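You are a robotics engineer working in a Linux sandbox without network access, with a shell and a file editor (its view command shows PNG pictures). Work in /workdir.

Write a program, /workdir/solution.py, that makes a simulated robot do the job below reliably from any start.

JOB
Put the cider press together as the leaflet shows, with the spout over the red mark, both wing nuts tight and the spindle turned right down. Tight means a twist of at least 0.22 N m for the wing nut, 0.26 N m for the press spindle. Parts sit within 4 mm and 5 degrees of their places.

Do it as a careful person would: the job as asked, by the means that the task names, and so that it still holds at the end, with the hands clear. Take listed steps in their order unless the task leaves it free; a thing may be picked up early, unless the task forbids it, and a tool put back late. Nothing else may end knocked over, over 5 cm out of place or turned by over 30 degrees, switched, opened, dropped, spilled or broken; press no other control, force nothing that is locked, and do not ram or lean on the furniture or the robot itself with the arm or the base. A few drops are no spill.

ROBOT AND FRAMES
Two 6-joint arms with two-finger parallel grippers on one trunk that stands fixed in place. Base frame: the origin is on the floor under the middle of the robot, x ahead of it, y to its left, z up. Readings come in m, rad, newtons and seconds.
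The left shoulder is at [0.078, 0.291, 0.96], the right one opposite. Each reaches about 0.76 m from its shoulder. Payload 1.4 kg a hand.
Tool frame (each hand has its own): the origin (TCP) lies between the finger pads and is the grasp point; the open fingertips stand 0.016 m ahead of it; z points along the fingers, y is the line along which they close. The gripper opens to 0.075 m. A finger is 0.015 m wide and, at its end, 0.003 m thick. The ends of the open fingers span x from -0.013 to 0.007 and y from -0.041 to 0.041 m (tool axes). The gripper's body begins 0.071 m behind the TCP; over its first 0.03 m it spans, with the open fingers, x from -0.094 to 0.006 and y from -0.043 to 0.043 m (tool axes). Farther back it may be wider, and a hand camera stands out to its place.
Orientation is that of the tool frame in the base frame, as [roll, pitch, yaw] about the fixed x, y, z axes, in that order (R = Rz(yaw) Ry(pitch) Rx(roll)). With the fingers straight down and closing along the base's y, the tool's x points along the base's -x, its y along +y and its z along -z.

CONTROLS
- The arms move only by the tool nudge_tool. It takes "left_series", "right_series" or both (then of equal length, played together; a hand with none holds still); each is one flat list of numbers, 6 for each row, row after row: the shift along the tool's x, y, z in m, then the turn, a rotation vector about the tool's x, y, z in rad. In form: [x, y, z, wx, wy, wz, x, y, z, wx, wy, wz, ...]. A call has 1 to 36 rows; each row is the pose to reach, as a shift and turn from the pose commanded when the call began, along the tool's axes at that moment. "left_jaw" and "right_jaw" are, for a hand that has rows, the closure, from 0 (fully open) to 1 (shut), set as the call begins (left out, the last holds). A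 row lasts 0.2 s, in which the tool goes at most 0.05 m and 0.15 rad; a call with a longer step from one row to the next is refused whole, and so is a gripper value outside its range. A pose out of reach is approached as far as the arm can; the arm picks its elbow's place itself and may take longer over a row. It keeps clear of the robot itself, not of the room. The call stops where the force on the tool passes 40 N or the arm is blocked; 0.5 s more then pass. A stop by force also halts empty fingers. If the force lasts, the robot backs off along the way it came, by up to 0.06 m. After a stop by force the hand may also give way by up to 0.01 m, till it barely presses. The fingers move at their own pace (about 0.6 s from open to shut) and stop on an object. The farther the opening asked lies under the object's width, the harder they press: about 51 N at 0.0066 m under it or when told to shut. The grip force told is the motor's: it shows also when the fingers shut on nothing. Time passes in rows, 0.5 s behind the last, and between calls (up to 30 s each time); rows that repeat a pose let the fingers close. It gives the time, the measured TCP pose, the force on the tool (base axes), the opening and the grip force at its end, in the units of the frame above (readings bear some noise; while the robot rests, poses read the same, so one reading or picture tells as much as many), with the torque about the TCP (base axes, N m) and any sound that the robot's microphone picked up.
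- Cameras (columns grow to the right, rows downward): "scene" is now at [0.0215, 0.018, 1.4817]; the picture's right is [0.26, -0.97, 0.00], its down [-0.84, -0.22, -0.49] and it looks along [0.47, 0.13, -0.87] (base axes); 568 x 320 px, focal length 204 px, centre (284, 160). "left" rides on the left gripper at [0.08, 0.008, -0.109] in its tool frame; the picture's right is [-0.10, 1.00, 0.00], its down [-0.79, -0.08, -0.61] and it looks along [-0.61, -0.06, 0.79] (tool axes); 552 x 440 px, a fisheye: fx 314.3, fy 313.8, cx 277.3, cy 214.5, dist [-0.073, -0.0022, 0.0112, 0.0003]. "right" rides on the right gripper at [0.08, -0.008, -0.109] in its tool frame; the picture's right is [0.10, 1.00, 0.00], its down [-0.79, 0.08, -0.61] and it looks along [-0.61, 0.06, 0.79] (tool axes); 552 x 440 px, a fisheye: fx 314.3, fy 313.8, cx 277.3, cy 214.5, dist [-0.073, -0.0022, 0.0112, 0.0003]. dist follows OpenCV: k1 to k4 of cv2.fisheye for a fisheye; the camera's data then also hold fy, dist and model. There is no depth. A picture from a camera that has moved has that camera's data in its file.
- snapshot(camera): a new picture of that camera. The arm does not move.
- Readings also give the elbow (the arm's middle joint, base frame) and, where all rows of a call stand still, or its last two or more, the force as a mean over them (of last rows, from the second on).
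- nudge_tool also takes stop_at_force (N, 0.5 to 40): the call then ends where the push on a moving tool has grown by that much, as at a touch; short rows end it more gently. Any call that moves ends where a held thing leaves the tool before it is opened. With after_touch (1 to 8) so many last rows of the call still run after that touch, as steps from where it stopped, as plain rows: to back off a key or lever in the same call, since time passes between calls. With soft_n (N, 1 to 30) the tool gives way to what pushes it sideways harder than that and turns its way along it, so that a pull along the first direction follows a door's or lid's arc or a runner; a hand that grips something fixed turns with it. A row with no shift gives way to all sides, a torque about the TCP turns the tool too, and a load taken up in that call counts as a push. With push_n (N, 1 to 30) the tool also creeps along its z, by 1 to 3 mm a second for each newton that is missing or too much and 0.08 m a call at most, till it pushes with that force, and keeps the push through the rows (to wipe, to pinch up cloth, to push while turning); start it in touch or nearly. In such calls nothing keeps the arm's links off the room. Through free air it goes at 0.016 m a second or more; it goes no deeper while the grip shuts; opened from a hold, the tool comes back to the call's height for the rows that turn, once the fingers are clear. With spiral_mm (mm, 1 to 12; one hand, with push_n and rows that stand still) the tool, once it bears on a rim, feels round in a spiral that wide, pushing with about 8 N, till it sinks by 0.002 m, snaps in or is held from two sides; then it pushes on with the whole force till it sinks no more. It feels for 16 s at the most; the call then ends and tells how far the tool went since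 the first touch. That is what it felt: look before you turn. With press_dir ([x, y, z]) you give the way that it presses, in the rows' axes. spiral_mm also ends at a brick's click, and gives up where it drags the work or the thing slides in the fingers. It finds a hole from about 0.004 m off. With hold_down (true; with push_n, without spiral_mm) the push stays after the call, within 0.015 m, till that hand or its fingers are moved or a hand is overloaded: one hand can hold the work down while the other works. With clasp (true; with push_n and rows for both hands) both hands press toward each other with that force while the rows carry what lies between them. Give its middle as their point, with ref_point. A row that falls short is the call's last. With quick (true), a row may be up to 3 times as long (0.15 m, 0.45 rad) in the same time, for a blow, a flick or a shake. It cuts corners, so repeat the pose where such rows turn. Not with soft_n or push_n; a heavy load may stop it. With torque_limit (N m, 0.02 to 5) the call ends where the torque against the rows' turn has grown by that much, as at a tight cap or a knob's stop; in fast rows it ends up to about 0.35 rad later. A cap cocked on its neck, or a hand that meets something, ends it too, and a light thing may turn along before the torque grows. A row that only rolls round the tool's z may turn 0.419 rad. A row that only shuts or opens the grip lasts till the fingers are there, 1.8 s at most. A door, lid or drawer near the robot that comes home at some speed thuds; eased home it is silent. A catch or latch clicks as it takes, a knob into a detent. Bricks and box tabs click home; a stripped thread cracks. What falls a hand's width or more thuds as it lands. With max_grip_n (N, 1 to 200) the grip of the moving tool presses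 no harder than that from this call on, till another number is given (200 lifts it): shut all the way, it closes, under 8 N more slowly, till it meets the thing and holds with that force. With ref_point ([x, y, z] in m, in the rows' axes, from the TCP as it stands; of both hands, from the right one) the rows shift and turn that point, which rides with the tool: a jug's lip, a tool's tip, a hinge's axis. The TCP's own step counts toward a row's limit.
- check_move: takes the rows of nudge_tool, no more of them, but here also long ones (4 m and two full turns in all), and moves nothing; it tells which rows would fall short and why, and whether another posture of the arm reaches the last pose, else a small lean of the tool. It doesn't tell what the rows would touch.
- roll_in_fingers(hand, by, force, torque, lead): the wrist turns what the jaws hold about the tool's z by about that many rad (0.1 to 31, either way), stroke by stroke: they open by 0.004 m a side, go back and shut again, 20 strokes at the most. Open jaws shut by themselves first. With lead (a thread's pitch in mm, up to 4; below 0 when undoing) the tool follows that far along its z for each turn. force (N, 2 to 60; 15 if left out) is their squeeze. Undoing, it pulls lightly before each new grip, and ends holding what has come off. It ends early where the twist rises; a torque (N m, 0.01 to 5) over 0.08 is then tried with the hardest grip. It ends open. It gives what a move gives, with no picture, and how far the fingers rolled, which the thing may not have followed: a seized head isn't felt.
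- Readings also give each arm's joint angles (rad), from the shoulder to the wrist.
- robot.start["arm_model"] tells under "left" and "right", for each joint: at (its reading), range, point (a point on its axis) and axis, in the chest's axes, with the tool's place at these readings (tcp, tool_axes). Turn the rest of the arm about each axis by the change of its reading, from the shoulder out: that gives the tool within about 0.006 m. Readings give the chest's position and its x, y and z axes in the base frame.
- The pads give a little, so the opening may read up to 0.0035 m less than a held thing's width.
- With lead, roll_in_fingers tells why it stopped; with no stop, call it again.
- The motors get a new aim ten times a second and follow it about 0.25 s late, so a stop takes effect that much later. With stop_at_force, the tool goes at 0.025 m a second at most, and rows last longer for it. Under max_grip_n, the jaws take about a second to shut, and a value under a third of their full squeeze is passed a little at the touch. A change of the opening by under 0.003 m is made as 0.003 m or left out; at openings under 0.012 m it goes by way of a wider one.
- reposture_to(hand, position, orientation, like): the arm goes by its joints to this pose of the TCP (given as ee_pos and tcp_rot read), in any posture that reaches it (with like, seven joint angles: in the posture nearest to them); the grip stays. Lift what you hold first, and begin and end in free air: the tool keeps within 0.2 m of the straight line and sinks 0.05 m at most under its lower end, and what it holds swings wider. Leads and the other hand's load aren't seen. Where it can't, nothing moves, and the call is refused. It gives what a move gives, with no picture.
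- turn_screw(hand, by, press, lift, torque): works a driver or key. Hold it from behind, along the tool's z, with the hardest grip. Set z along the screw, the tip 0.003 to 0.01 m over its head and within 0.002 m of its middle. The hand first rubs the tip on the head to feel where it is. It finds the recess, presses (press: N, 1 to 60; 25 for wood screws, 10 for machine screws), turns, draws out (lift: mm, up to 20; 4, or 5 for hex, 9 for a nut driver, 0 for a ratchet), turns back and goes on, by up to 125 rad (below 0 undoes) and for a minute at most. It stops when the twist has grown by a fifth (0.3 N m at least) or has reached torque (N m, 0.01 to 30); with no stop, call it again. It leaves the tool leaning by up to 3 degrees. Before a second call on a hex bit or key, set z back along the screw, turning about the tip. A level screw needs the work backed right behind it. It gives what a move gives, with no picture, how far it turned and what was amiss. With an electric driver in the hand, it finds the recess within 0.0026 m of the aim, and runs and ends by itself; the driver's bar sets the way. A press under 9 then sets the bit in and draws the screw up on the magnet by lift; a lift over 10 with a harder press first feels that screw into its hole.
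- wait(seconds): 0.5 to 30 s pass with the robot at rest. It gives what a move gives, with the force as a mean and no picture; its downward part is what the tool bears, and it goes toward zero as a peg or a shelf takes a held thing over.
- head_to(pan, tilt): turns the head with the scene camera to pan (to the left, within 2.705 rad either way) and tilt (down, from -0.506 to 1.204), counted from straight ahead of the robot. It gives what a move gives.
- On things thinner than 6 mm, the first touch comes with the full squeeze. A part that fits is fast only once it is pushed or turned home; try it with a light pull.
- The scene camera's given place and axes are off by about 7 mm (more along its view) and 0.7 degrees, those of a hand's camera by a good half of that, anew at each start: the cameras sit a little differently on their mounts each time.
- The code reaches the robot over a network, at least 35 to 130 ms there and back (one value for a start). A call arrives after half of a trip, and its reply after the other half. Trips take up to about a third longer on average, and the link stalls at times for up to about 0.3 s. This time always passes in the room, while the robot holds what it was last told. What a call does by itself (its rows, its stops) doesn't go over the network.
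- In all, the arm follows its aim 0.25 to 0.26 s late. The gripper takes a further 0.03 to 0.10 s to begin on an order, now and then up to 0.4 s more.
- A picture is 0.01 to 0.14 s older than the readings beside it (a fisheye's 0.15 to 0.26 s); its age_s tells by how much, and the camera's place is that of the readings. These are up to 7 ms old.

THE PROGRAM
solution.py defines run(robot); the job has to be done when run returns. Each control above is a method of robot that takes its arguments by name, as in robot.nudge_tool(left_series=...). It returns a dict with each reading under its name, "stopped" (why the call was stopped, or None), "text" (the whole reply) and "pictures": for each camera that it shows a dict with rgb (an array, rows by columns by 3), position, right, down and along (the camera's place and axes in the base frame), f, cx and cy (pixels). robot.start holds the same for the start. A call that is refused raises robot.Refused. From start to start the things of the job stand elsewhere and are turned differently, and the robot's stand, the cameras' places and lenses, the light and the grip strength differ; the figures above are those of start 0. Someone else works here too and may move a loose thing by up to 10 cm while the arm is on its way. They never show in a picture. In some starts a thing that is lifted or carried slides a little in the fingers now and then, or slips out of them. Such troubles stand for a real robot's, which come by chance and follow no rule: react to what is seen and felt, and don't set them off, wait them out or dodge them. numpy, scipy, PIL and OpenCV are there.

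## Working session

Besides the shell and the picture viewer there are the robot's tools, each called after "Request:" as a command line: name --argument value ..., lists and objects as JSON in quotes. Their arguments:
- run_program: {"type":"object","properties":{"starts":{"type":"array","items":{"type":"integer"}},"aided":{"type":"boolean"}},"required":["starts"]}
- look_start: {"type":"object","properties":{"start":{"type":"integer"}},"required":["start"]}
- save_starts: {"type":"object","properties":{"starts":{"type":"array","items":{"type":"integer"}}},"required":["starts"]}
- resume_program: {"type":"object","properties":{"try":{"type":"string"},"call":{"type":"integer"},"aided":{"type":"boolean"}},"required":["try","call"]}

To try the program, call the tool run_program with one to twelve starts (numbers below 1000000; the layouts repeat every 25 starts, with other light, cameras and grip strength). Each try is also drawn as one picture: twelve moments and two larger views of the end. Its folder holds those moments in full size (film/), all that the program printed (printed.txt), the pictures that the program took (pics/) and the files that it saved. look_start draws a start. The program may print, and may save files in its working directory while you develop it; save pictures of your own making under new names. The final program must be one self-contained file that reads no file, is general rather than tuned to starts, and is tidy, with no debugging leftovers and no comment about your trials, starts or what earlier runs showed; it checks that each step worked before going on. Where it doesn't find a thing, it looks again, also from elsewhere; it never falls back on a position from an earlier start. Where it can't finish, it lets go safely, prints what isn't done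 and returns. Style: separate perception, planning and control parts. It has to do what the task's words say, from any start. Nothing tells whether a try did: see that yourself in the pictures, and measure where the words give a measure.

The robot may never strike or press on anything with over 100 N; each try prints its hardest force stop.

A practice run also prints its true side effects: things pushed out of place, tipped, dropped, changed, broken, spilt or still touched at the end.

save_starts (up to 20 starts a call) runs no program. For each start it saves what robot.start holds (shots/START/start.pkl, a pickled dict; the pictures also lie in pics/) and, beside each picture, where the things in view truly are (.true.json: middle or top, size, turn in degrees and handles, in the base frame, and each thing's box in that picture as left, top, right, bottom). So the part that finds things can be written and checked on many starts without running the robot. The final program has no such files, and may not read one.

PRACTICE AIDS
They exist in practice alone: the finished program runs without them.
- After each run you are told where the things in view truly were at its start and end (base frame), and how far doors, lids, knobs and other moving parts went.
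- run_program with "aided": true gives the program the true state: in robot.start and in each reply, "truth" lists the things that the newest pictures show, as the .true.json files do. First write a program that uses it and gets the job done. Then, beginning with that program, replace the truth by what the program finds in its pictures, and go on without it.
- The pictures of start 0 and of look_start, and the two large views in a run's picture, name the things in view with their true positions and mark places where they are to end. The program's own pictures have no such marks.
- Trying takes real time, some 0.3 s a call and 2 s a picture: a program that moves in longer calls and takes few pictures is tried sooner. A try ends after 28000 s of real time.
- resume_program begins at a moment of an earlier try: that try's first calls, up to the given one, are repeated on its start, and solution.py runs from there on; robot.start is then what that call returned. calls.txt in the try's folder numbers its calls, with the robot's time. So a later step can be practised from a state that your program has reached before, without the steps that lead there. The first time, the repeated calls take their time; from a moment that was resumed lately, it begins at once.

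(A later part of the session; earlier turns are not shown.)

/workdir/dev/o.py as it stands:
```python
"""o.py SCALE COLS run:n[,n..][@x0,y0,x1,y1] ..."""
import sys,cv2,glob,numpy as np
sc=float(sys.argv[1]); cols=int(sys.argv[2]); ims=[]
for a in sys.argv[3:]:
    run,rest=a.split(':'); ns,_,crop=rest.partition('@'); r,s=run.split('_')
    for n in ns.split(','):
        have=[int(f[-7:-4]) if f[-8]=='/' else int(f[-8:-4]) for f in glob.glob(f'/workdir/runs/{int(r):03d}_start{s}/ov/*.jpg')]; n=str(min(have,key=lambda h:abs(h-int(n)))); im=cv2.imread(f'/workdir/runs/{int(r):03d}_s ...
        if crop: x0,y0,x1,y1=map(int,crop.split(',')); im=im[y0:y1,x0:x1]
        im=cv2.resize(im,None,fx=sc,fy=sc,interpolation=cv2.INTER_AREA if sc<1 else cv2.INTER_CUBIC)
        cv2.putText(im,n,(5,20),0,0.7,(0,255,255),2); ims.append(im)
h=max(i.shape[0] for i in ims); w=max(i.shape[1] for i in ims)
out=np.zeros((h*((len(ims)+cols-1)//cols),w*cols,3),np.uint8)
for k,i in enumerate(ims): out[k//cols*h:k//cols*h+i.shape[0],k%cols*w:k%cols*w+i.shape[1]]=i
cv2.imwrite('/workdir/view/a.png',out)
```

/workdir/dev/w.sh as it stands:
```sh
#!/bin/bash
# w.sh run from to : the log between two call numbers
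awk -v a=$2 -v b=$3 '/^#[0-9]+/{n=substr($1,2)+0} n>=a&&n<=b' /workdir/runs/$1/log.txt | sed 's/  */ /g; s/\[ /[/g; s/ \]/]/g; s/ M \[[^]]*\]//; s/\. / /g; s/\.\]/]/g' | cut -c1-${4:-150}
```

Request:
resume_program --try "027_start127" --call 565 --aided true

```text
start 127: the program ran to its end; ended at 1122 s after 7 calls; force stops 0; side effects: cider nut1 is still touched; picture: runs/028_start127/film.png
truly, at the start (base frame, m): press frame middle [0.491, 0.094, 0.844], turned -89.0 degrees; juice pan middle [0.496, 0.402, 0.752], turned 65.0 degrees; basket of apple pulp middle [0.707, 0.341, 0.785], turned 64.0 degrees; half-round board middle [0.576, -0.415, 0.756], turned -162.0 degrees; half-round board middle [0.637, -0.27, 0.756], turned -81.0 degrees; press block middle [0.345, -0.016, 0.751], turned -20.0 degrees; thrust pad middle [0.341, -0.187, 0.751], turned -163.0 degrees; cross beam middle [0.52, -0.111, 0.749], turned 8.0 degrees; wing nut middle [0.345, -0.119, 0.75], turned 148.0 degrees; wing nut middle [0.402, -0.205, 0.75], turned 152.0 degrees; press spindle middle [0.699, 0.064, 0.751], turned 45.0 degrees; spindle rest middle [0.658, 0.017, 0.757], turned -89.0 degrees
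truly, at the end (base frame, m): press frame middle [0.491, 0.094, 0.844], turned -89.0 degrees; juice pan middle [0.476, 0.093, 0.778], turned -89.0 degrees; basket of apple pulp middle [0.491, 0.094, 0.815], turned 78.0 degrees; half-round board middle [0.515, 0.095, 0.858], turned -89.0 degrees; half-round board middle [0.466, 0.093, 0.858], turned 91.0 degrees; press block middle [0.489, 0.095, 0.885], turned 90.0 degrees; thrust pad middle [0.49, 0.094, 0.901], turned -164.0 degrees; cross beam middle [0.49, 0.093, 0.931], turned -89.0 degrees; wing nut middle [0.489, 0.196, 0.95], turned -144.0 degrees; wing nut middle [0.489, -0.01, 0.958], turned 150.0 degrees; press spindle middle [0.569, 0.273, 0.751], turned 167.0 degrees; spindle rest middle [0.658, 0.017, 0.757], turned -89.0 degrees; leaflet middle [0.871, -0.199, 0.873], turned -89.0 degrees
```

```bash
cd /workdir && cut -c1-220 runs/028_start127/log.txt | grep -v "see#"
```

```text
T above [101.5  -0.5 211.4] yaw -120 tilt 0.3 TRUE [103  -2 211] yaw -121 tilt 0 [490.6 -19.1 969.3] [([0.491, -0.009, 0.961], 0)]
#567 1117s r n2 [ 1.4 -0.1  2.6] [0. 0. 0.]  F [8 5 3] M [-0.02, 0.07, 0.0] w 38.9   
T -0.003 [102.6  -3.1 208.4] yaw -120 tilt 0.4 TRUE [104  -4 208] yaw -121 tilt 0 [488.4 -19.8 966.9] [([0.489, -0.01, 0.958], 0)]
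#569 1119s r n2 [ 1.4 -0.1  2.6] [0. 0. 0.]  F [7 2 6] M [-0.04, -0.02, -0.04] w 38.9   
T -0.003 [102.2  -2.8 208.1] yaw -120 tilt 0.4 TRUE [104  -4 208] yaw -121 tilt 0 [488.3 -19.2 966. ] [([0.489, -0.01, 0.958], 0)]
#571 1122s r n2 [ 0.9 -0.1  1.8] [0. 0. 0.]  F [-2 -1  4] M [-0.1, -0.04, -0.02] w 38.9   
T -0.002 [102.2  -2.7 208.2] yaw -120 tilt 0.4 TRUE [104  -4 208] yaw -121 tilt 0 [488.2 -19.3 965.4] [([0.489, -0.01, 0.958], 0)]
```

```bash
cd /workdir; ./dev/w.sh 027_start144 255 300 150 | grep -v "^#" | cut -c1-170; echo ...; grep -v "^#\|see#\|stroke\|twist\|see_screw\|search" runs/027_start144/log.txt | sed -n '/beam/,$p' | cut -c1-110 | head -50
```

```text
 see#256 fra0.65 lea0.93 pan0.67 bas0.55 bea0.76 res0.83 boa0.74 boa0.72 blo0.76 spi0.62 pad0.76(1.2mm,0.1) nut0.44 nut0.48 1.3s
> let_go block [-1.3 0.5 134.1] yaw -2 tilt 0.2 TRUE [-1 1 134] yaw 178 tilt 0 
== saved fit8 call 256
> keep_at block done at 469s real 1204 cpu 180 
> transfer pad l w30 lean 23 final True 
 see#258 lea0.97 pad0.75(1.9mm,0.1) nut0.52 nut0.42 1.1s
 see#261 pad0.60 nut0.52 nut0.47 1.6s
 see#264 lea0.92 pad*0.74(1.4mm,0.8) nut0.48 nut0.39 0.3s
PRINT Trying again: the pad slipped out of the fingers.
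 see#269 fra0.55(3.6mm,0.2) pan0.51(2.7mm,0.1) bas0.49(2.6mm,0.0) boa0.35(1.6mm,0.1) blo0.47(3.5mm,0.4) nut0.66(1.6mm,1.2) nut0.62(3.3mm,10.4) 0.8s
> search #269 left FLPBBRBBBSpNN [20 -16 105] (3s)
 see#271 pad0.77 nut0.94 nut0.30 0.3s
> search #271 left FLPBBRBBBSPNN [42 -9 102] 
== saved survey271 call 271
> survey done at 506s real 1261 cpu 189 
> transfer pad l w30 lean 0 final True 
 see#273 fra0.55 pad0.64 nut0.69 0.7s
 see#277 fra0.56 pad0.63 nut0.64 0.6s
 see#280 fra0.49 pad*0.81(1.1mm,0.3) nut0.68 0.4s
 see#282 fra0.66(2.7mm,0.1) lea0.78 pan0.62(2.0mm,1.1) bas0.50(2.0mm,0.1) bea0.72 res0.87 boa0.67(1.6mm,0.4) boa0.48 blo0.72(3.4mm,0.4) spi0.56 pad*0.
 see#286 fra0.64 lea0.79 pan0.67 bas0.52 bea0.77 res0.87 boa0.71 boa0.63 blo0.77 spi0.57 pad*0.70(1.2mm,0.3) 0.4s
> line_up [-1.4 1.3 158.9] yaw -135 tilt 0.0 
 see#288 fra0.63 lea0.79 pan0.68 bas0.55 bea0.80 res0.87 boa0.66 boa0.65 blo0.77 spi0.57 pad*0.73(0.7mm,0.4) 0.4s
> enters True [-0.8 0.8 151.6] yaw -135 tilt 0.3 
 see#293 fra0.67 lea0.85 pan0.65 bas0.54 bea0.79 res0.88 boa0.72 boa0.66 blo0.72 spi0.58 pad0.61 0.9s
> let_go pad [-0.5 1.1 150] yaw -135 tilt 0.2 TRUE [-1 1 150] yaw -173 tilt 0 
== saved fit10 call 293
> keep_at pad done at 542s real 1337 cpu 197 
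> transfer beam NONE 
> haul beam l w32 lean 28 c5.9 drag [-134.3 4.4 0] 42.9 (5s)
 see#295 bea0.77 res0.87 spi0.58 0.6s
 see#298 fra0.89 bea0.70 res0.77 0.6s
...
> transfer beam NONE 
> haul beam l w32 lean 28 c5.9 drag [-134.3    4.4    0. ] 42.9 (5s)
> haul beam [194.4 -60.6   0.3] yaw -137 tilt 0.3 TRUE [193 -61   0] yaw -137 tilt 0 
> transfer beam r w32 lean 45 final False 
> let_go beam [  43.4 -231.3    0.8] yaw -156 tilt 0.1 TRUE [  40 -229    0] yaw -155 tilt 0 
> transfer beam l w32 lean 15 final True 
> line_up [ -1.4   0.5 210.6] yaw -180 tilt 0.2 
> enters False [ -1.2   0.8 208.9] yaw -180 tilt 0.5 
> line_up [ -1.    0.1 211.3] yaw 180 tilt 0.5 
> enters True [ -0.5   0.3 205.1] yaw 180 tilt 0.3 
> let_go beam [  1.2  -0.5 182.4] yaw 180 tilt 0.2 TRUE [  0  -1 182] yaw -180 tilt 0 
== saved fit4 call 359
> keep_at beam done at 668s real 1600 cpu 239 
> transfer nut r w40 lean 37 final True 
> line_up [-103.2   -0.   212. ] yaw -180 tilt 0.2 
> let_go nut [-102.3    0.3  208.4] yaw 110 tilt 0.2 TRUE [-102    0  207] yaw -71 tilt 0 
> screw_down True 
== saved fit11 call 485
> keep_at nut done at 1009s real 2314 cpu 277 
> transfer nut l w40 lean 30 final True 
> line_up [101.2  -0.6 211.9] yaw 60 tilt 0.1 
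> let_go nut [102.2   0.3 207.4] yaw 11 tilt 0.1 TRUE [102   0 207] yaw 12 tilt 0 
> screw_down True 
== saved fit12 call 682
> keep_at nut done at 1408s real 3174 cpu 316 
> transfer spindle NONE 
> haul spindle l w9 lean 58 c2.4 hop [-136.7  -99.5    0. ] 18.3 (3s)
!! haul: the left hand met something
PRINT Trying again: the left hand met something.
> transfer spindle NONE 
> haul spindle r w9 lean 52 c2.7 hop [-115.9  -54.1    0. ] 31.1 (4s)
!! haul: the spindle isn't where it should be
PRINT Trying again: the spindle isn't where it should be.
== saved survey695 call 695
> survey done at 1457s real 3247 cpu 332 
> transfer spindle NONE 
> haul spindle l w9 lean 44 c3.3 hop [-145.8 -104.1    0. ] 23.2 (3s)
!! haul: the spindle isn't where it should be
PRINT Trying again: the spindle isn't where it should be.
== saved survey707 call 707
> survey done at 1497s real 3307 cpu 343 
> transfer spindle NONE 
> haul spindle l w9 lean 46 c3.3 hop [-147.3 -117.1    0. ] 14.7 (2s)
> haul spindle [ 127.8 -266.     6.8] yaw -159 tilt 83.8 TRUE [ 100 -189    7] yaw 31 tilt 84 
> transfer spindle r w14 lean 10 final True 
> line_up [ -0.1  -0.2 203. ] yaw -135 tilt 0.1 
> enters False [  0.4   0.4 199.5] yaw -135 tilt 0.5 
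> line_up [ -2.3  -3.2 204.8] yaw -135 tilt 0.3 
> enters True [ -2.2  -3.7 199.3] yaw -135 tilt 0.5 
!! let_go: the spindle isn't where it should be
```

View /workdir/runs/027_start144/film.png

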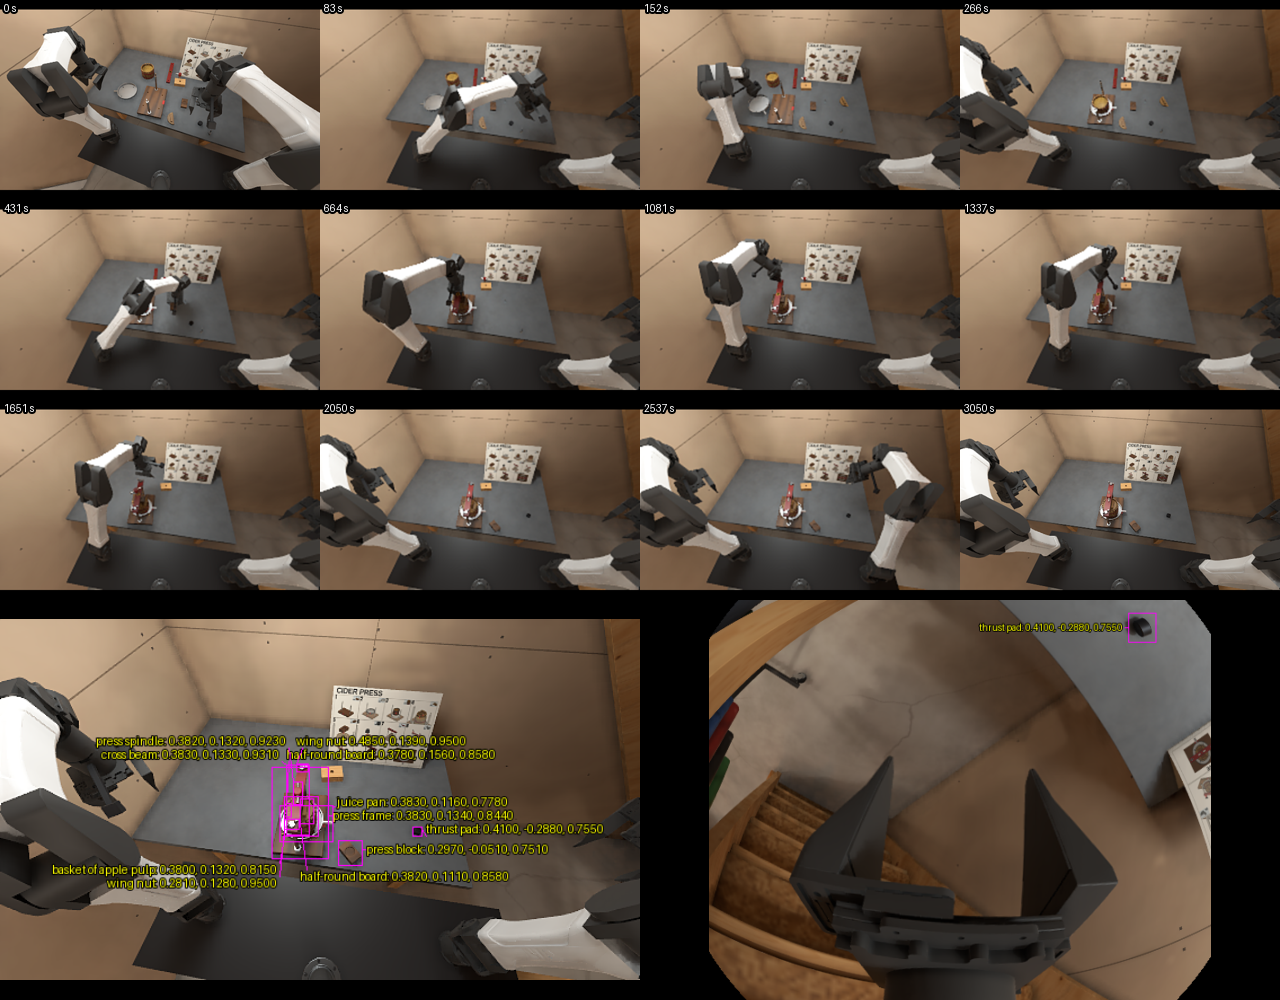

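```bash
cd /workdir && ./dev/w.sh 027_start144 730 770 170
```

```text
#730 1549s r n6 [-2.4 -3.7 -30.1] [-0.5 -0.1 0.1] F [-9 -6 -1] w 12.8 
 see#731 res0.87 spi*0.37(4.4mm,4.7) 0.3s
#732 1556s r n27 [-263.2 -28.8 -177.7] [10.7 -87.5 18.8] F [1 2 0] w 12.8 
 see#733 fra0.59 bea0.84 spi*0.45(2.2mm,0.2) pad0.80 nut0.61 nut0.64(1.5mm,0.3) 0.7s
#734 1558s r n5 [10.2 -3 -0.8] [0.1 -0.2 -1] F [-5 -3 1] w 12.8 
#735 1560s r n3 [0.3 -1.1 -0.1] [0.2 -0.2 -0.5] F [-5 -4 -1] w 12.8 
#736 1561s r n2 [-0.5 -0.2 -0.2] [0.2 0 -0.2] F [0 1 -1] w 12.8 
 see#737 fra0.73 bea0.78 blo0.85 spi*0.50(0.7mm,0.1) pad0.62 nut0.61 nut0.69 0.3s
#738 1562s r n2 [-1.1 -0.9 0.5] [0 0.1 -0.1] F [4 3 -3] w 12.8 
#739 1563s r n2 [-1.3 -0.1 0.4] [-0.1 -0 0.1] F [1 0 -5] w 12.8 
#740 1564s r n2 [-1.1 0 0.5] [-0.1 -0.1 0.1] F [-3 -2 -1] w 12.8 
 see#741 fra0.67 bea0.71 blo0.85 spi*0.55(3.8mm,0.5) pad0.66 nut0.63 nut0.67 0.3s
#742 1566s r n3 [-3.4 -0.3 2.1] [0.1 -0.4 -0.2] F [-3 -4 -1] w 12.8 
#743 1567s r n2 [0.9 0.4 -0.4] [0.2 -0.1 0.1] F [0 0 0] w 12.8 
 see#744 fra0.67 bea0.82 blo0.83 spi*0.55(2.8mm,0.4) pad0.73 nut0.61 nut0.66 0.2s
#745 1568s r n3 [-0.3 1.2 2.2] [-0 -0.3 -0.1] F [2 1 -1] w 12.8 
#746 1569s r n2 [-0.4 -0.4 0.2] [0.1 -0.1 -0.1] F [1 0 -2] w 12.8 
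#747 1570s r n2 [-0.4 -0.4 0.1] [0.1 -0.1 -0.1] F [-6 -4 1] w 12.8 
 see#748 fra0.66 bea0.84 blo0.83 spi*0.52(0.5mm,0.0) pad0.69 nut0.61 nut0.69 0.3s
> line_up [-0.1 -0.2 203] yaw -135 tilt 0.1 
#749 1572s r n5 [7.2 0.2 -0.3] [0.1 0.1 -0.1] F [0 0 1] w 12.8 
 see#750 fra0.67 bea0.83 blo0.84 spi*0.52(0.5mm,0.1) pad0.67 nut0.58 nut0.72 0.3s
> enters False [0.4 0.4 199.5] yaw -135 tilt 0.5 
#751 1574s r n6 [-18.3 -0.7 1.7] [-0.2 -0.2 -0.3] F [5 4 -4] w 12.8 
 see#752 fra0.66(4.3mm,0.1) bea0.85 spi*0.48(2.0mm,0.3) pad0.81(1.3mm,0.1) nut0.61(1.0mm,0.2) nut0.66 1.4s
#753 1577s r n2 [-2.9 -0.6 0.5] [0.3 0.4 0] F [1 1 -5] w 12.8 
 see#754 fra0.69 bea0.85 spi*0.46(0.5mm,0.1) pad0.77 nut0.61 nut0.63 0.5s
#755 1579s r n5 [10.6 0.6 -0.1] [0.2 0.3 -0.1] F [-1 0 1] w 12.8 
#756 1580s r n3 [2.3 -0.1 -0.2] [-0 -0.1 -0.1] F [-3 -3 -1] w 12.8 
 see#757 fra0.47 bea0.78 blo0.76 spi*0.52(1.5mm,0.1) pad0.62 nut0.38 nut0.65 0.3s
> line_up [-2.3 -3.2 204.8] yaw -135 tilt 0.3 
#758 1582s r n5 [8.6 0.6 -1.4] [-0.2 -0 -0.1] F [0 -1 0] w 12.8 
 see#759 fra0.36 bea0.81 blo0.85 spi*0.53(0.8mm,0.2) pad0.47 nut0.58 nut0.71 0.3s
> enters True [-2.2 -3.7 199.3] yaw -135 tilt 0.5 
#760 1584s r n3 [3.3 -0.7 -1.4] [0.2 -0.1 0.1] F [-3 -2 2] w 12.8 
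#761 1587s r n11 [-3.7 7.4 1.7] [49.9 1.3 -5] {'torque_limit': 0.17} F [-1 -1 -1] w 12.8 
> twist 50 of 50 limit 0.17 firm False 
#762 1588s r n1 [0 0 0] [0 0 0] {'jaw': 0.6} F [0 -1 0] w 29.8 
#763 1590s r n6 [-2.4 -0.3 -37.6] [0.4 -1.3 -0.2] F [3 2 -2] w 29.8 
 see#764 fra0.64(3.3mm,0.3) bea0.82(1.0mm,0.3) blo0.81 spi0.22 pad0.50(1.1mm,0.1) nut0.54(1.3mm,0.8) nut0.55(1.1mm,2.8) 2.9s
!! let_go: the spindle isn't where it should be
PRINT Trying again: the spindle isn't where it should be.
#765 1600s r n18 [73.9 -27.6 -104.6] [18.8 93.1 42.8] {'jaw': 0.0} F [4 6 3] w 75.0 
 see#766 fra0.60 pan0.55 bas0.46 bea0.77 boa0.63 boa0.68 blo0.80 nut0.52 0.3s
> search #766 right FLPBBRBBBsPNN [25 1 101] (2s)
#767 1608s r n20 [260.5 -469.9 -285.9] [20.7 -21.8 65.4] {'jaw': 0.0} F [2 -3 3] w 75.0 
#768 1612s l n19 [-25 -73.3 181.8] [-27.6 -13.9 110] {'jaw': 0.0} F [0 1 2] w 75.0 
 see#769 spi0.02 0.4s
> search #769 left FLPBBRBBBsPNN [23 51 100] 
#770 1615s l n6 [83.6 70.5 -77.7] [-21 3.4 -4.3] {'jaw': 0.0} F [-2 -2 -1] w 75.0 
 see#771 spi0.02 0.4s
> search #771 left FLPBBRBBB.PNN [18 53 110] 
```

```bash
cd /workdir && python3 dev/o.py 0.55 3 27_144:750,757,759,764,766,773@100,0,1000,700; grep -n "thud\|stopped in\|PRINT" runs/027_start144/log.txt | sed -n '/^1[0-9][0-9][0-9]/p' | cut -c1-160 | head; awk '/^#[0-9]+/{n=substr($1,2)+0} n>763 && /thud|click|stopped/{print substr($0,1,30), substr($0,length($0)-60)}' runs/027_start144/log.txt | head
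```

```text
1074:PRINT Trying again: not found: spindle.
1137:#862 1916s l n16 [-450.1 -146.5  -65.2] [ 30.1  -1.5 -78.6] {'jaw': 0.0} F [0 6 2] M [0.23, -0.23, -0.07] w 75.0   ['heard: thud']
1154:PRINT Trying again: not found: spindle.
1236:PRINT Trying again: not found: spindle.
1317:PRINT Trying again: not found: spindle.
1399:PRINT Trying again: not found: spindle.
1479:PRINT Trying again: not found: spindle.
1562:PRINT Trying again: not found: spindle.
1564:PRINT Giving up: the spindle didn't get into its place. Not done: spindle.
#862 1916s l n16 [-450.1 -146. .0} F [0 6 2] M [0.23, -0.23, -0.07] w 75.0   ['heard: thud']
```

View /workdir/view/a.png

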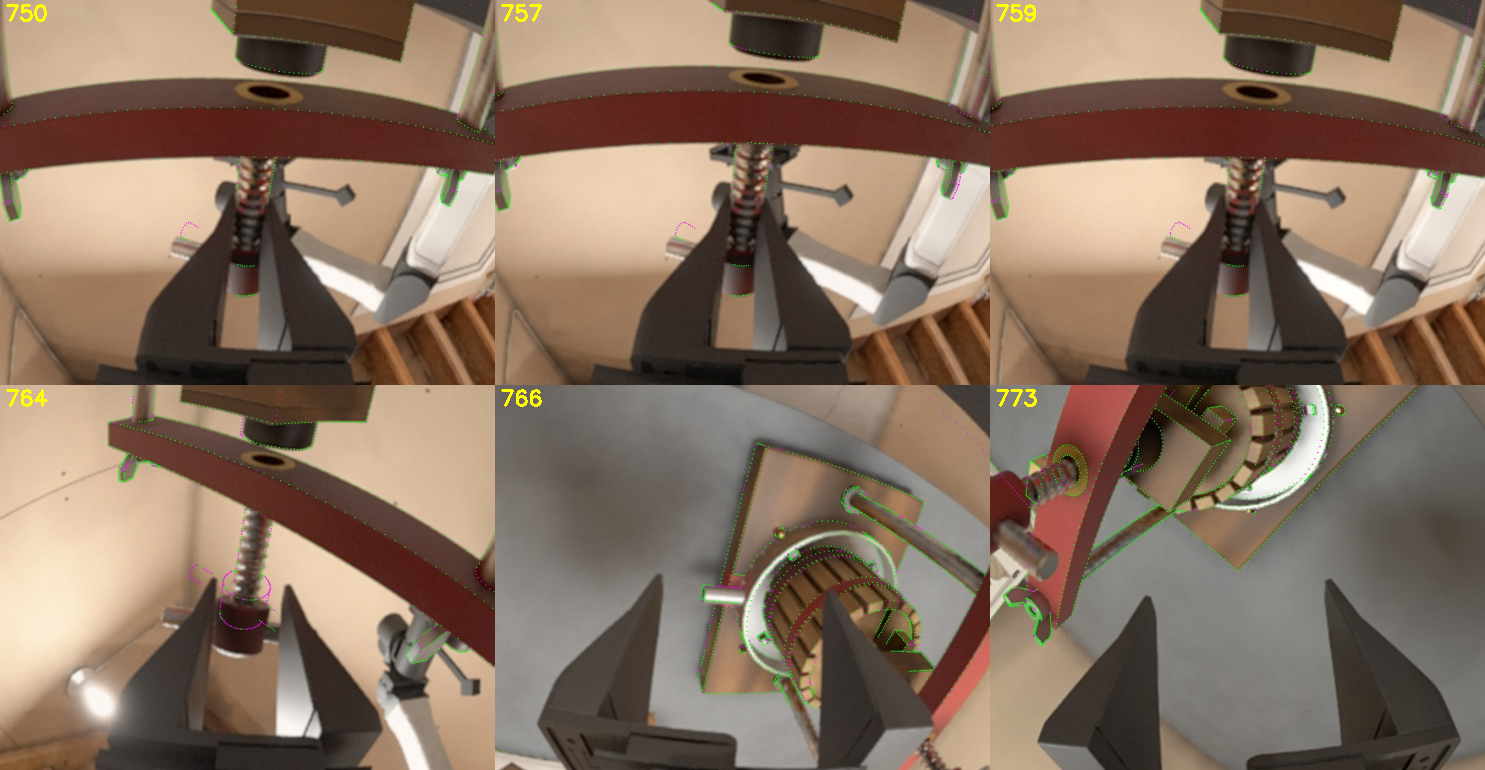

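```bash
cd /workdir; ./dev/w.sh 027_start144 683 706 120 | grep -v "search\|saved\|survey\|PRINT"; python3 dev/o.py 0.45 3 27_144:685,690,700@100,0,1000,700
```

```text
#683 1416s l n21 [-136.5 -136.3 220.3] [-21.4 -28.5 80.8] {'jaw': 0.65} F [-7 4 2] w 25.8 
 see#684 lea0.87 res0.90 spi0.59 0.6s
#685 1418s l n4 [4.8 -11.5 8.9] [-0.4 0.2 0.4] F [-1 0 4] w 25.6 
#686 1420s l n5 [4.7 -17.3 8.9] [0.9 0.4 0.2] F [-3 1 5] w 25.4 
!! haul: the left hand met something
#687 1421s l n1 [0 0 0] [0 0 0] {'jaw': 0.65} F [-3 1 6] w 25.4 
#688 1423s l n6 [-6.1 14.5 -40] [-4.1 -1.8 -0.1] F [6 -4 -2] w 25.8 
> transfer spindle NONE 
> haul spindle r w9 lean 52 c2.7 hop [-115.9 -54.1 0] 31.1 (4s)
#689 1434s l n28 [338.2 1.2 -536.3] [-5.8 69.7 -127] {'jaw': 0.0} F [-3 -4 -4] w 74.8 
#690 1440s r n26 [200.6 672.4 149.4] [-38.9 -67.9 -140] {'jaw': 0.58} F [-11 -6 1] w 31.9 
 see#691 fra0.80(2.8mm,0.6) lea0.95(1.3mm,0.0) pan0.64(1.2mm,0.5) res0.86(4.6mm,2.1) spi0.15 1.8s
!! haul: the spindle isn't where it should be
#692 1448s r n27 [-65.3 -57.1 -96.3] [5.2 -2.4 165.1] {'jaw': 0.0} F [14 6 0] w 75.0 
 see#693 lea0.95(1.1mm,0.1) res0.90 0.2s
#694 1457s r n30 [9.3 -65.5 13.1] [-6.3 -30.7 172.2] {'jaw': 0.0} F [3 1 2] w 75.0 
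 see#695 fra0.61 lea0.93 res0.83 spi0.30 0.8s
> transfer spindle NONE 
> haul spindle l w9 lean 44 c3.3 hop [-145.8 -104.1 0] 23.2 (3s)
#696 1467s r n28 [191.5 434.4 -454.2] [19.6 50.5 167.8] {'jaw': 0.0} F [-2 2 -4] w 75.0 
#697 1473s l n24 [111.5 -527.7 244.2] [11.1 -30.7 35] {'jaw': 0.66} F [-9 5 1] w 25.8 
 see#698 res0.80(1.8mm,0.3) spi0.57 0.9s
#699 1475s l n4 [12.1 -1.7 12.2] [-0.2 -0.1 -0.1] F [1 0 2] w 25.8 
#700 1477s l n4 [10.5 -1.7 11.7] [-0.1 -0.1 -0.1] F [6 -2 0] w 25.8 
 see#701 res0.80 spi0.29 1.4s
!! haul: the spindle isn't where it should be
#702 1479s l n1 [0 0 0] [0 0 0] {'jaw': 0.66} F [2 -1 0] w 25.8 
#703 1481s l n6 [1.7 0.5 -39.4] [-0 0 0.1] F [8 -3 -3] w 25.8 
#704 1485s l n16 [-118.1 45.2 -157.8] [6.4 40.1 -83.6] {'jaw': 0.0} F [0 0 -3] w 74.8 
 see#705 fra0.57(1.4mm,0.0) lea0.70 pan0.57(1.5mm,1.1) bas0.55 bea0.91 res0.87 boa0.59 boa0.70 blo0.62 0.3s
#706 1497s l n35 [10.1 -40.2 61.3] [-28.3 29 -136.4] {'jaw': 0.0} F [-2 1 1] w 74.8 
 see#707 fra0.75 lea0.68 pan0.58 res0.81 spi0.49 0.1s
> transfer spindle NONE 
> haul spindle l w9 lean 46 c3.3 hop [-147.3 -117.1 0] 14.7 (2s)
```

View /workdir/view/a.png

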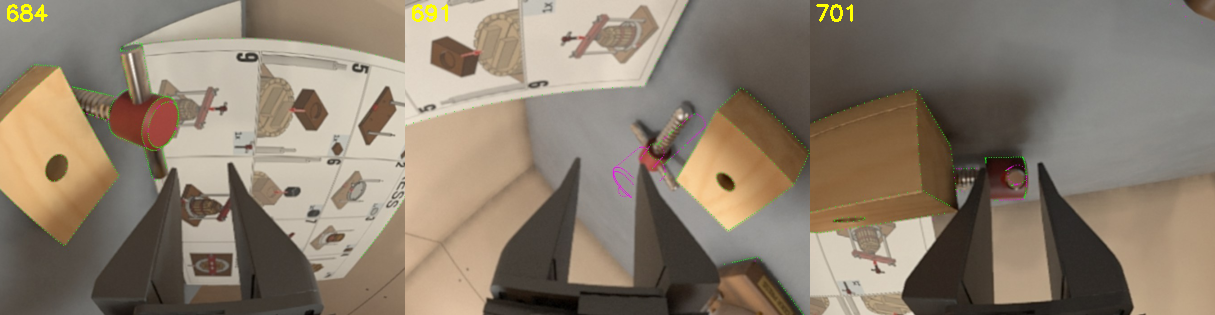

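```bash
cd /workdir && ./dev/w.sh 027_start143 160 214 150 | grep -v "^#.* n[12] .*[^}] F" | sed 's/ lea0\...\(([^)]*)\)\?//; s/ res0\...//; s/ nut0\...//g' | tail -62
```

```text
 see#161 fra0.58 pan0.63 bas0.58 bea0.77 boa0.70 boa*0.68(1.9mm,0.4) blo0.85 pad0.82 0.9s
#162 348s r n3 [-0 2.2 -1.7] [-0.3 -0.4 -0.2] F [4 4 2] w 55.1 
 see#165 fra0.57 pan0.61 bas0.57 bea0.78 boa0.64 boa*0.67(2.7mm,1.0) blo0.87 pad0.81 1.3s
#166 353s r n3 [-1.8 0.4 2.1] [0.1 1.1 -0.3] F [-7 -8 -2] w 55.1 
#167 354s r n3 [1.5 -0.6 1.8] [0.2 0.6 -0.2] F [2 1 1] w 55.1 
 see#169 fra0.59 pan0.63 bas0.55 bea0.79 boa0.67 boa*0.61(2.5mm,0.1) blo0.84 spi0.72 pad0.79 0.7s
#170 357s r n3 [-1.2 -1 1.5] [-0.1 0 0.1] F [-4 -3 0] w 55.1 
 see#171 fra0.60 pan0.63 bas0.57 bea0.79 boa0.62 boa*0.66(1.2mm,0.0) blo0.84 spi0.79 pad0.81 1.0s
#173 360s r n3 [-1.3 0.4 -1.7] [-0.1 -0.3 0.1] F [7 6 1] w 55.1 
 see#174 fra0.57 pan0.57 bas0.57 bea0.81 boa0.69 boa*0.68(3.1mm,1.8) blo0.86 spi0.64 pad0.82 1.4s
> line_up [0.5 0.8 119.5] yaw -180 tilt 1.8 
#175 364s r n6 [4.5 0.3 8.8] [-0 -1.8 0.4] F [6 5 7] w 55.1 
 see#176 fra0.57 pan0.62 bas0.59 bea0.81 boa0.75 boa*0.61(1.6mm,0.4) blo0.86 pad0.80 0.9s
> enters False [1.1 1.4 116.3] yaw -180 tilt 0.6 
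#177 367s r n6 [-6 0 -18.5] [-0.2 0 -0.3] F [-8 -6 -3] w 55.1 
 see#178 fra0.58 pan0.65 bas0.57 bea0.82 boa*0.66(0.3mm,0.2) blo0.85 spi0.71 pad0.82 1.6s
 see#180 fra0.59 pan0.63 bas0.56 bea0.80 boa*0.68(1.1mm,0.1) blo0.86 spi0.67 pad0.80 1.3s
#181 373s r n5 [5.2 1.6 11.3] [0.1 0 0.1] F [4 2 1] w 55.1 
 see#184 fra0.58 pan0.61 bas0.57 bea0.80 boa0.78 boa*0.61(1.0mm,0.1) blo0.87 spi0.81 pad0.83 0.8s
> line_up [-1.3 -0.3 126.3] yaw 180 tilt 0.3 
#185 378s r n7 [4.2 -0.8 13.7] [0.1 0.1 -0] F [6 6 1] w 55.1 
 see#186 fra0.58 pan0.60 bas0.55 bea0.80 boa0.82 boa*0.70(2.9mm,6.2) blo0.85 pad0.81 1.0s
> enters True [-0.1 0.9 111.2] yaw 180 tilt 6.2 
#187 382s r n8 [-0.4 -0.6 7.2] [-0.2 6.2 -0.1] F [-7 -6 -2] w 55.1 
#188 383s r n3 [1.4 -0.2 0.4] [-0 0.5 -0.2] F [7 6 4] w 55.1 
 see#190 fra0.55 pan0.60 bas0.56 bea0.78 boa0.55 boa*0.73(1.0mm,0.3) blo0.85 pad0.82 0.7s
 see#194 fra0.54 pan0.59 bas0.56 bea0.79 boa0.56 boa*0.74(0.6mm,0.1) blo0.86 pad0.81 0.7s
 see#197 fra0.55 pan0.59 bas0.55 bea0.77 boa0.56 boa*0.73(0.6mm,0.1) blo0.86 pad0.81 0.8s
 see#199 fra0.56 pan0.58 bas0.55 bea0.78 boa0.55 boa*0.76(1.2mm,0.2) blo0.86 pad0.81 0.4s
 see#202 fra0.55 pan0.58 bas0.54 bea0.80 boa0.56 boa*0.75(0.9mm,0.2) blo0.85 pad0.81 0.5s
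> line_up [-0.6 0.6 105.2] yaw -180 tilt 0.5 
#203 398s r n3 [1.3 -0.1 3.8] [0.2 0.2 -0] F [5 4 12] w 55.1 
#205 400s r n1 [0 0 0] [0 0 0] {'jaw': 0.04} F [-7 -6 -1] w 72.2 
#206 401s r n3 [2 -0.4 -10.2] [0.2 0.8 -0] F [-6 -6 0] w 72.2 
 see#207 fra0.56 pan0.59 bas0.58 bea0.79 boa0.63 boa0.71(2.9mm,4.0) blo0.87 spi0.75 pad0.81 1.4s
> let_go board [0.2 1.8 104.6] yaw 179 tilt 4.0 TRUE [2 0 102] yaw 0 tilt 0 
> transfer board r w12 lean 22 final True 
#208 407s r n16 [-8.8 -30.9 -24.7] [-21.3 -14.5 -86.7] {'jaw': 0.63} F [7 4 0] w 54.8 
 see#209 fra0.62 pan0.60 bas0.36 boa0.10 boa0.13 spi0.61 2.2s
PRINT Trying again: the board isn't where it should be.
> transfer board l w12 lean 23 final True 
#210 415s r n23 [382.2 217.3 -344.3] [43 10.9 133.3] {'jaw': 0.0} F [3 -3 3] w 74.7 
#211 421s l n24 [233.7 -436.4 102.9] [41.6 -4.6 136.4] {'jaw': 0.63} F [-8 4 -1] w 28.1 
 see#212 fra0.60 pan0.64 bas0.54 bea0.74 boa0.12 boa0.14 blo0.83(1.0mm,0.3) spi0.56(3.8mm,0.5) 2.2s
PRINT Trying again: the board isn't where it should be.
> transfer board l w56 lean 19 final True 
#213 428s l n16 [-34.6 -12.4 9.6] [-29.8 5.7 -84.4] {'jaw': 0.04} F [-6 6 -2] w 71.8 
 see#214 fra0.59(1.5mm,0.1) pan0.63(1.3mm,0.1) bas0.54(1.3mm,0.0) bea0.83 boa0.24(1.2mm,0.1) boa0.18(1.2mm,0.1) blo0.89 spi0.43 pad0.8
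PRINT Trying again: the board isn't where it should be.
```

```bash
cd /workdir && ls && wc -l src/*.py
```

```text
__pycache__
build.sh
cache
dev
old
par.sh
pics
runs
shots
solution.py
src
start0
tools_list.py
view
   227 src/00_geometry.py
   347 src/10_models.py
   612 src/20_perception.py
   498 src/30_planning.py
   129 src/40_control.py
   428 src/50_job.py
  2241 total
```

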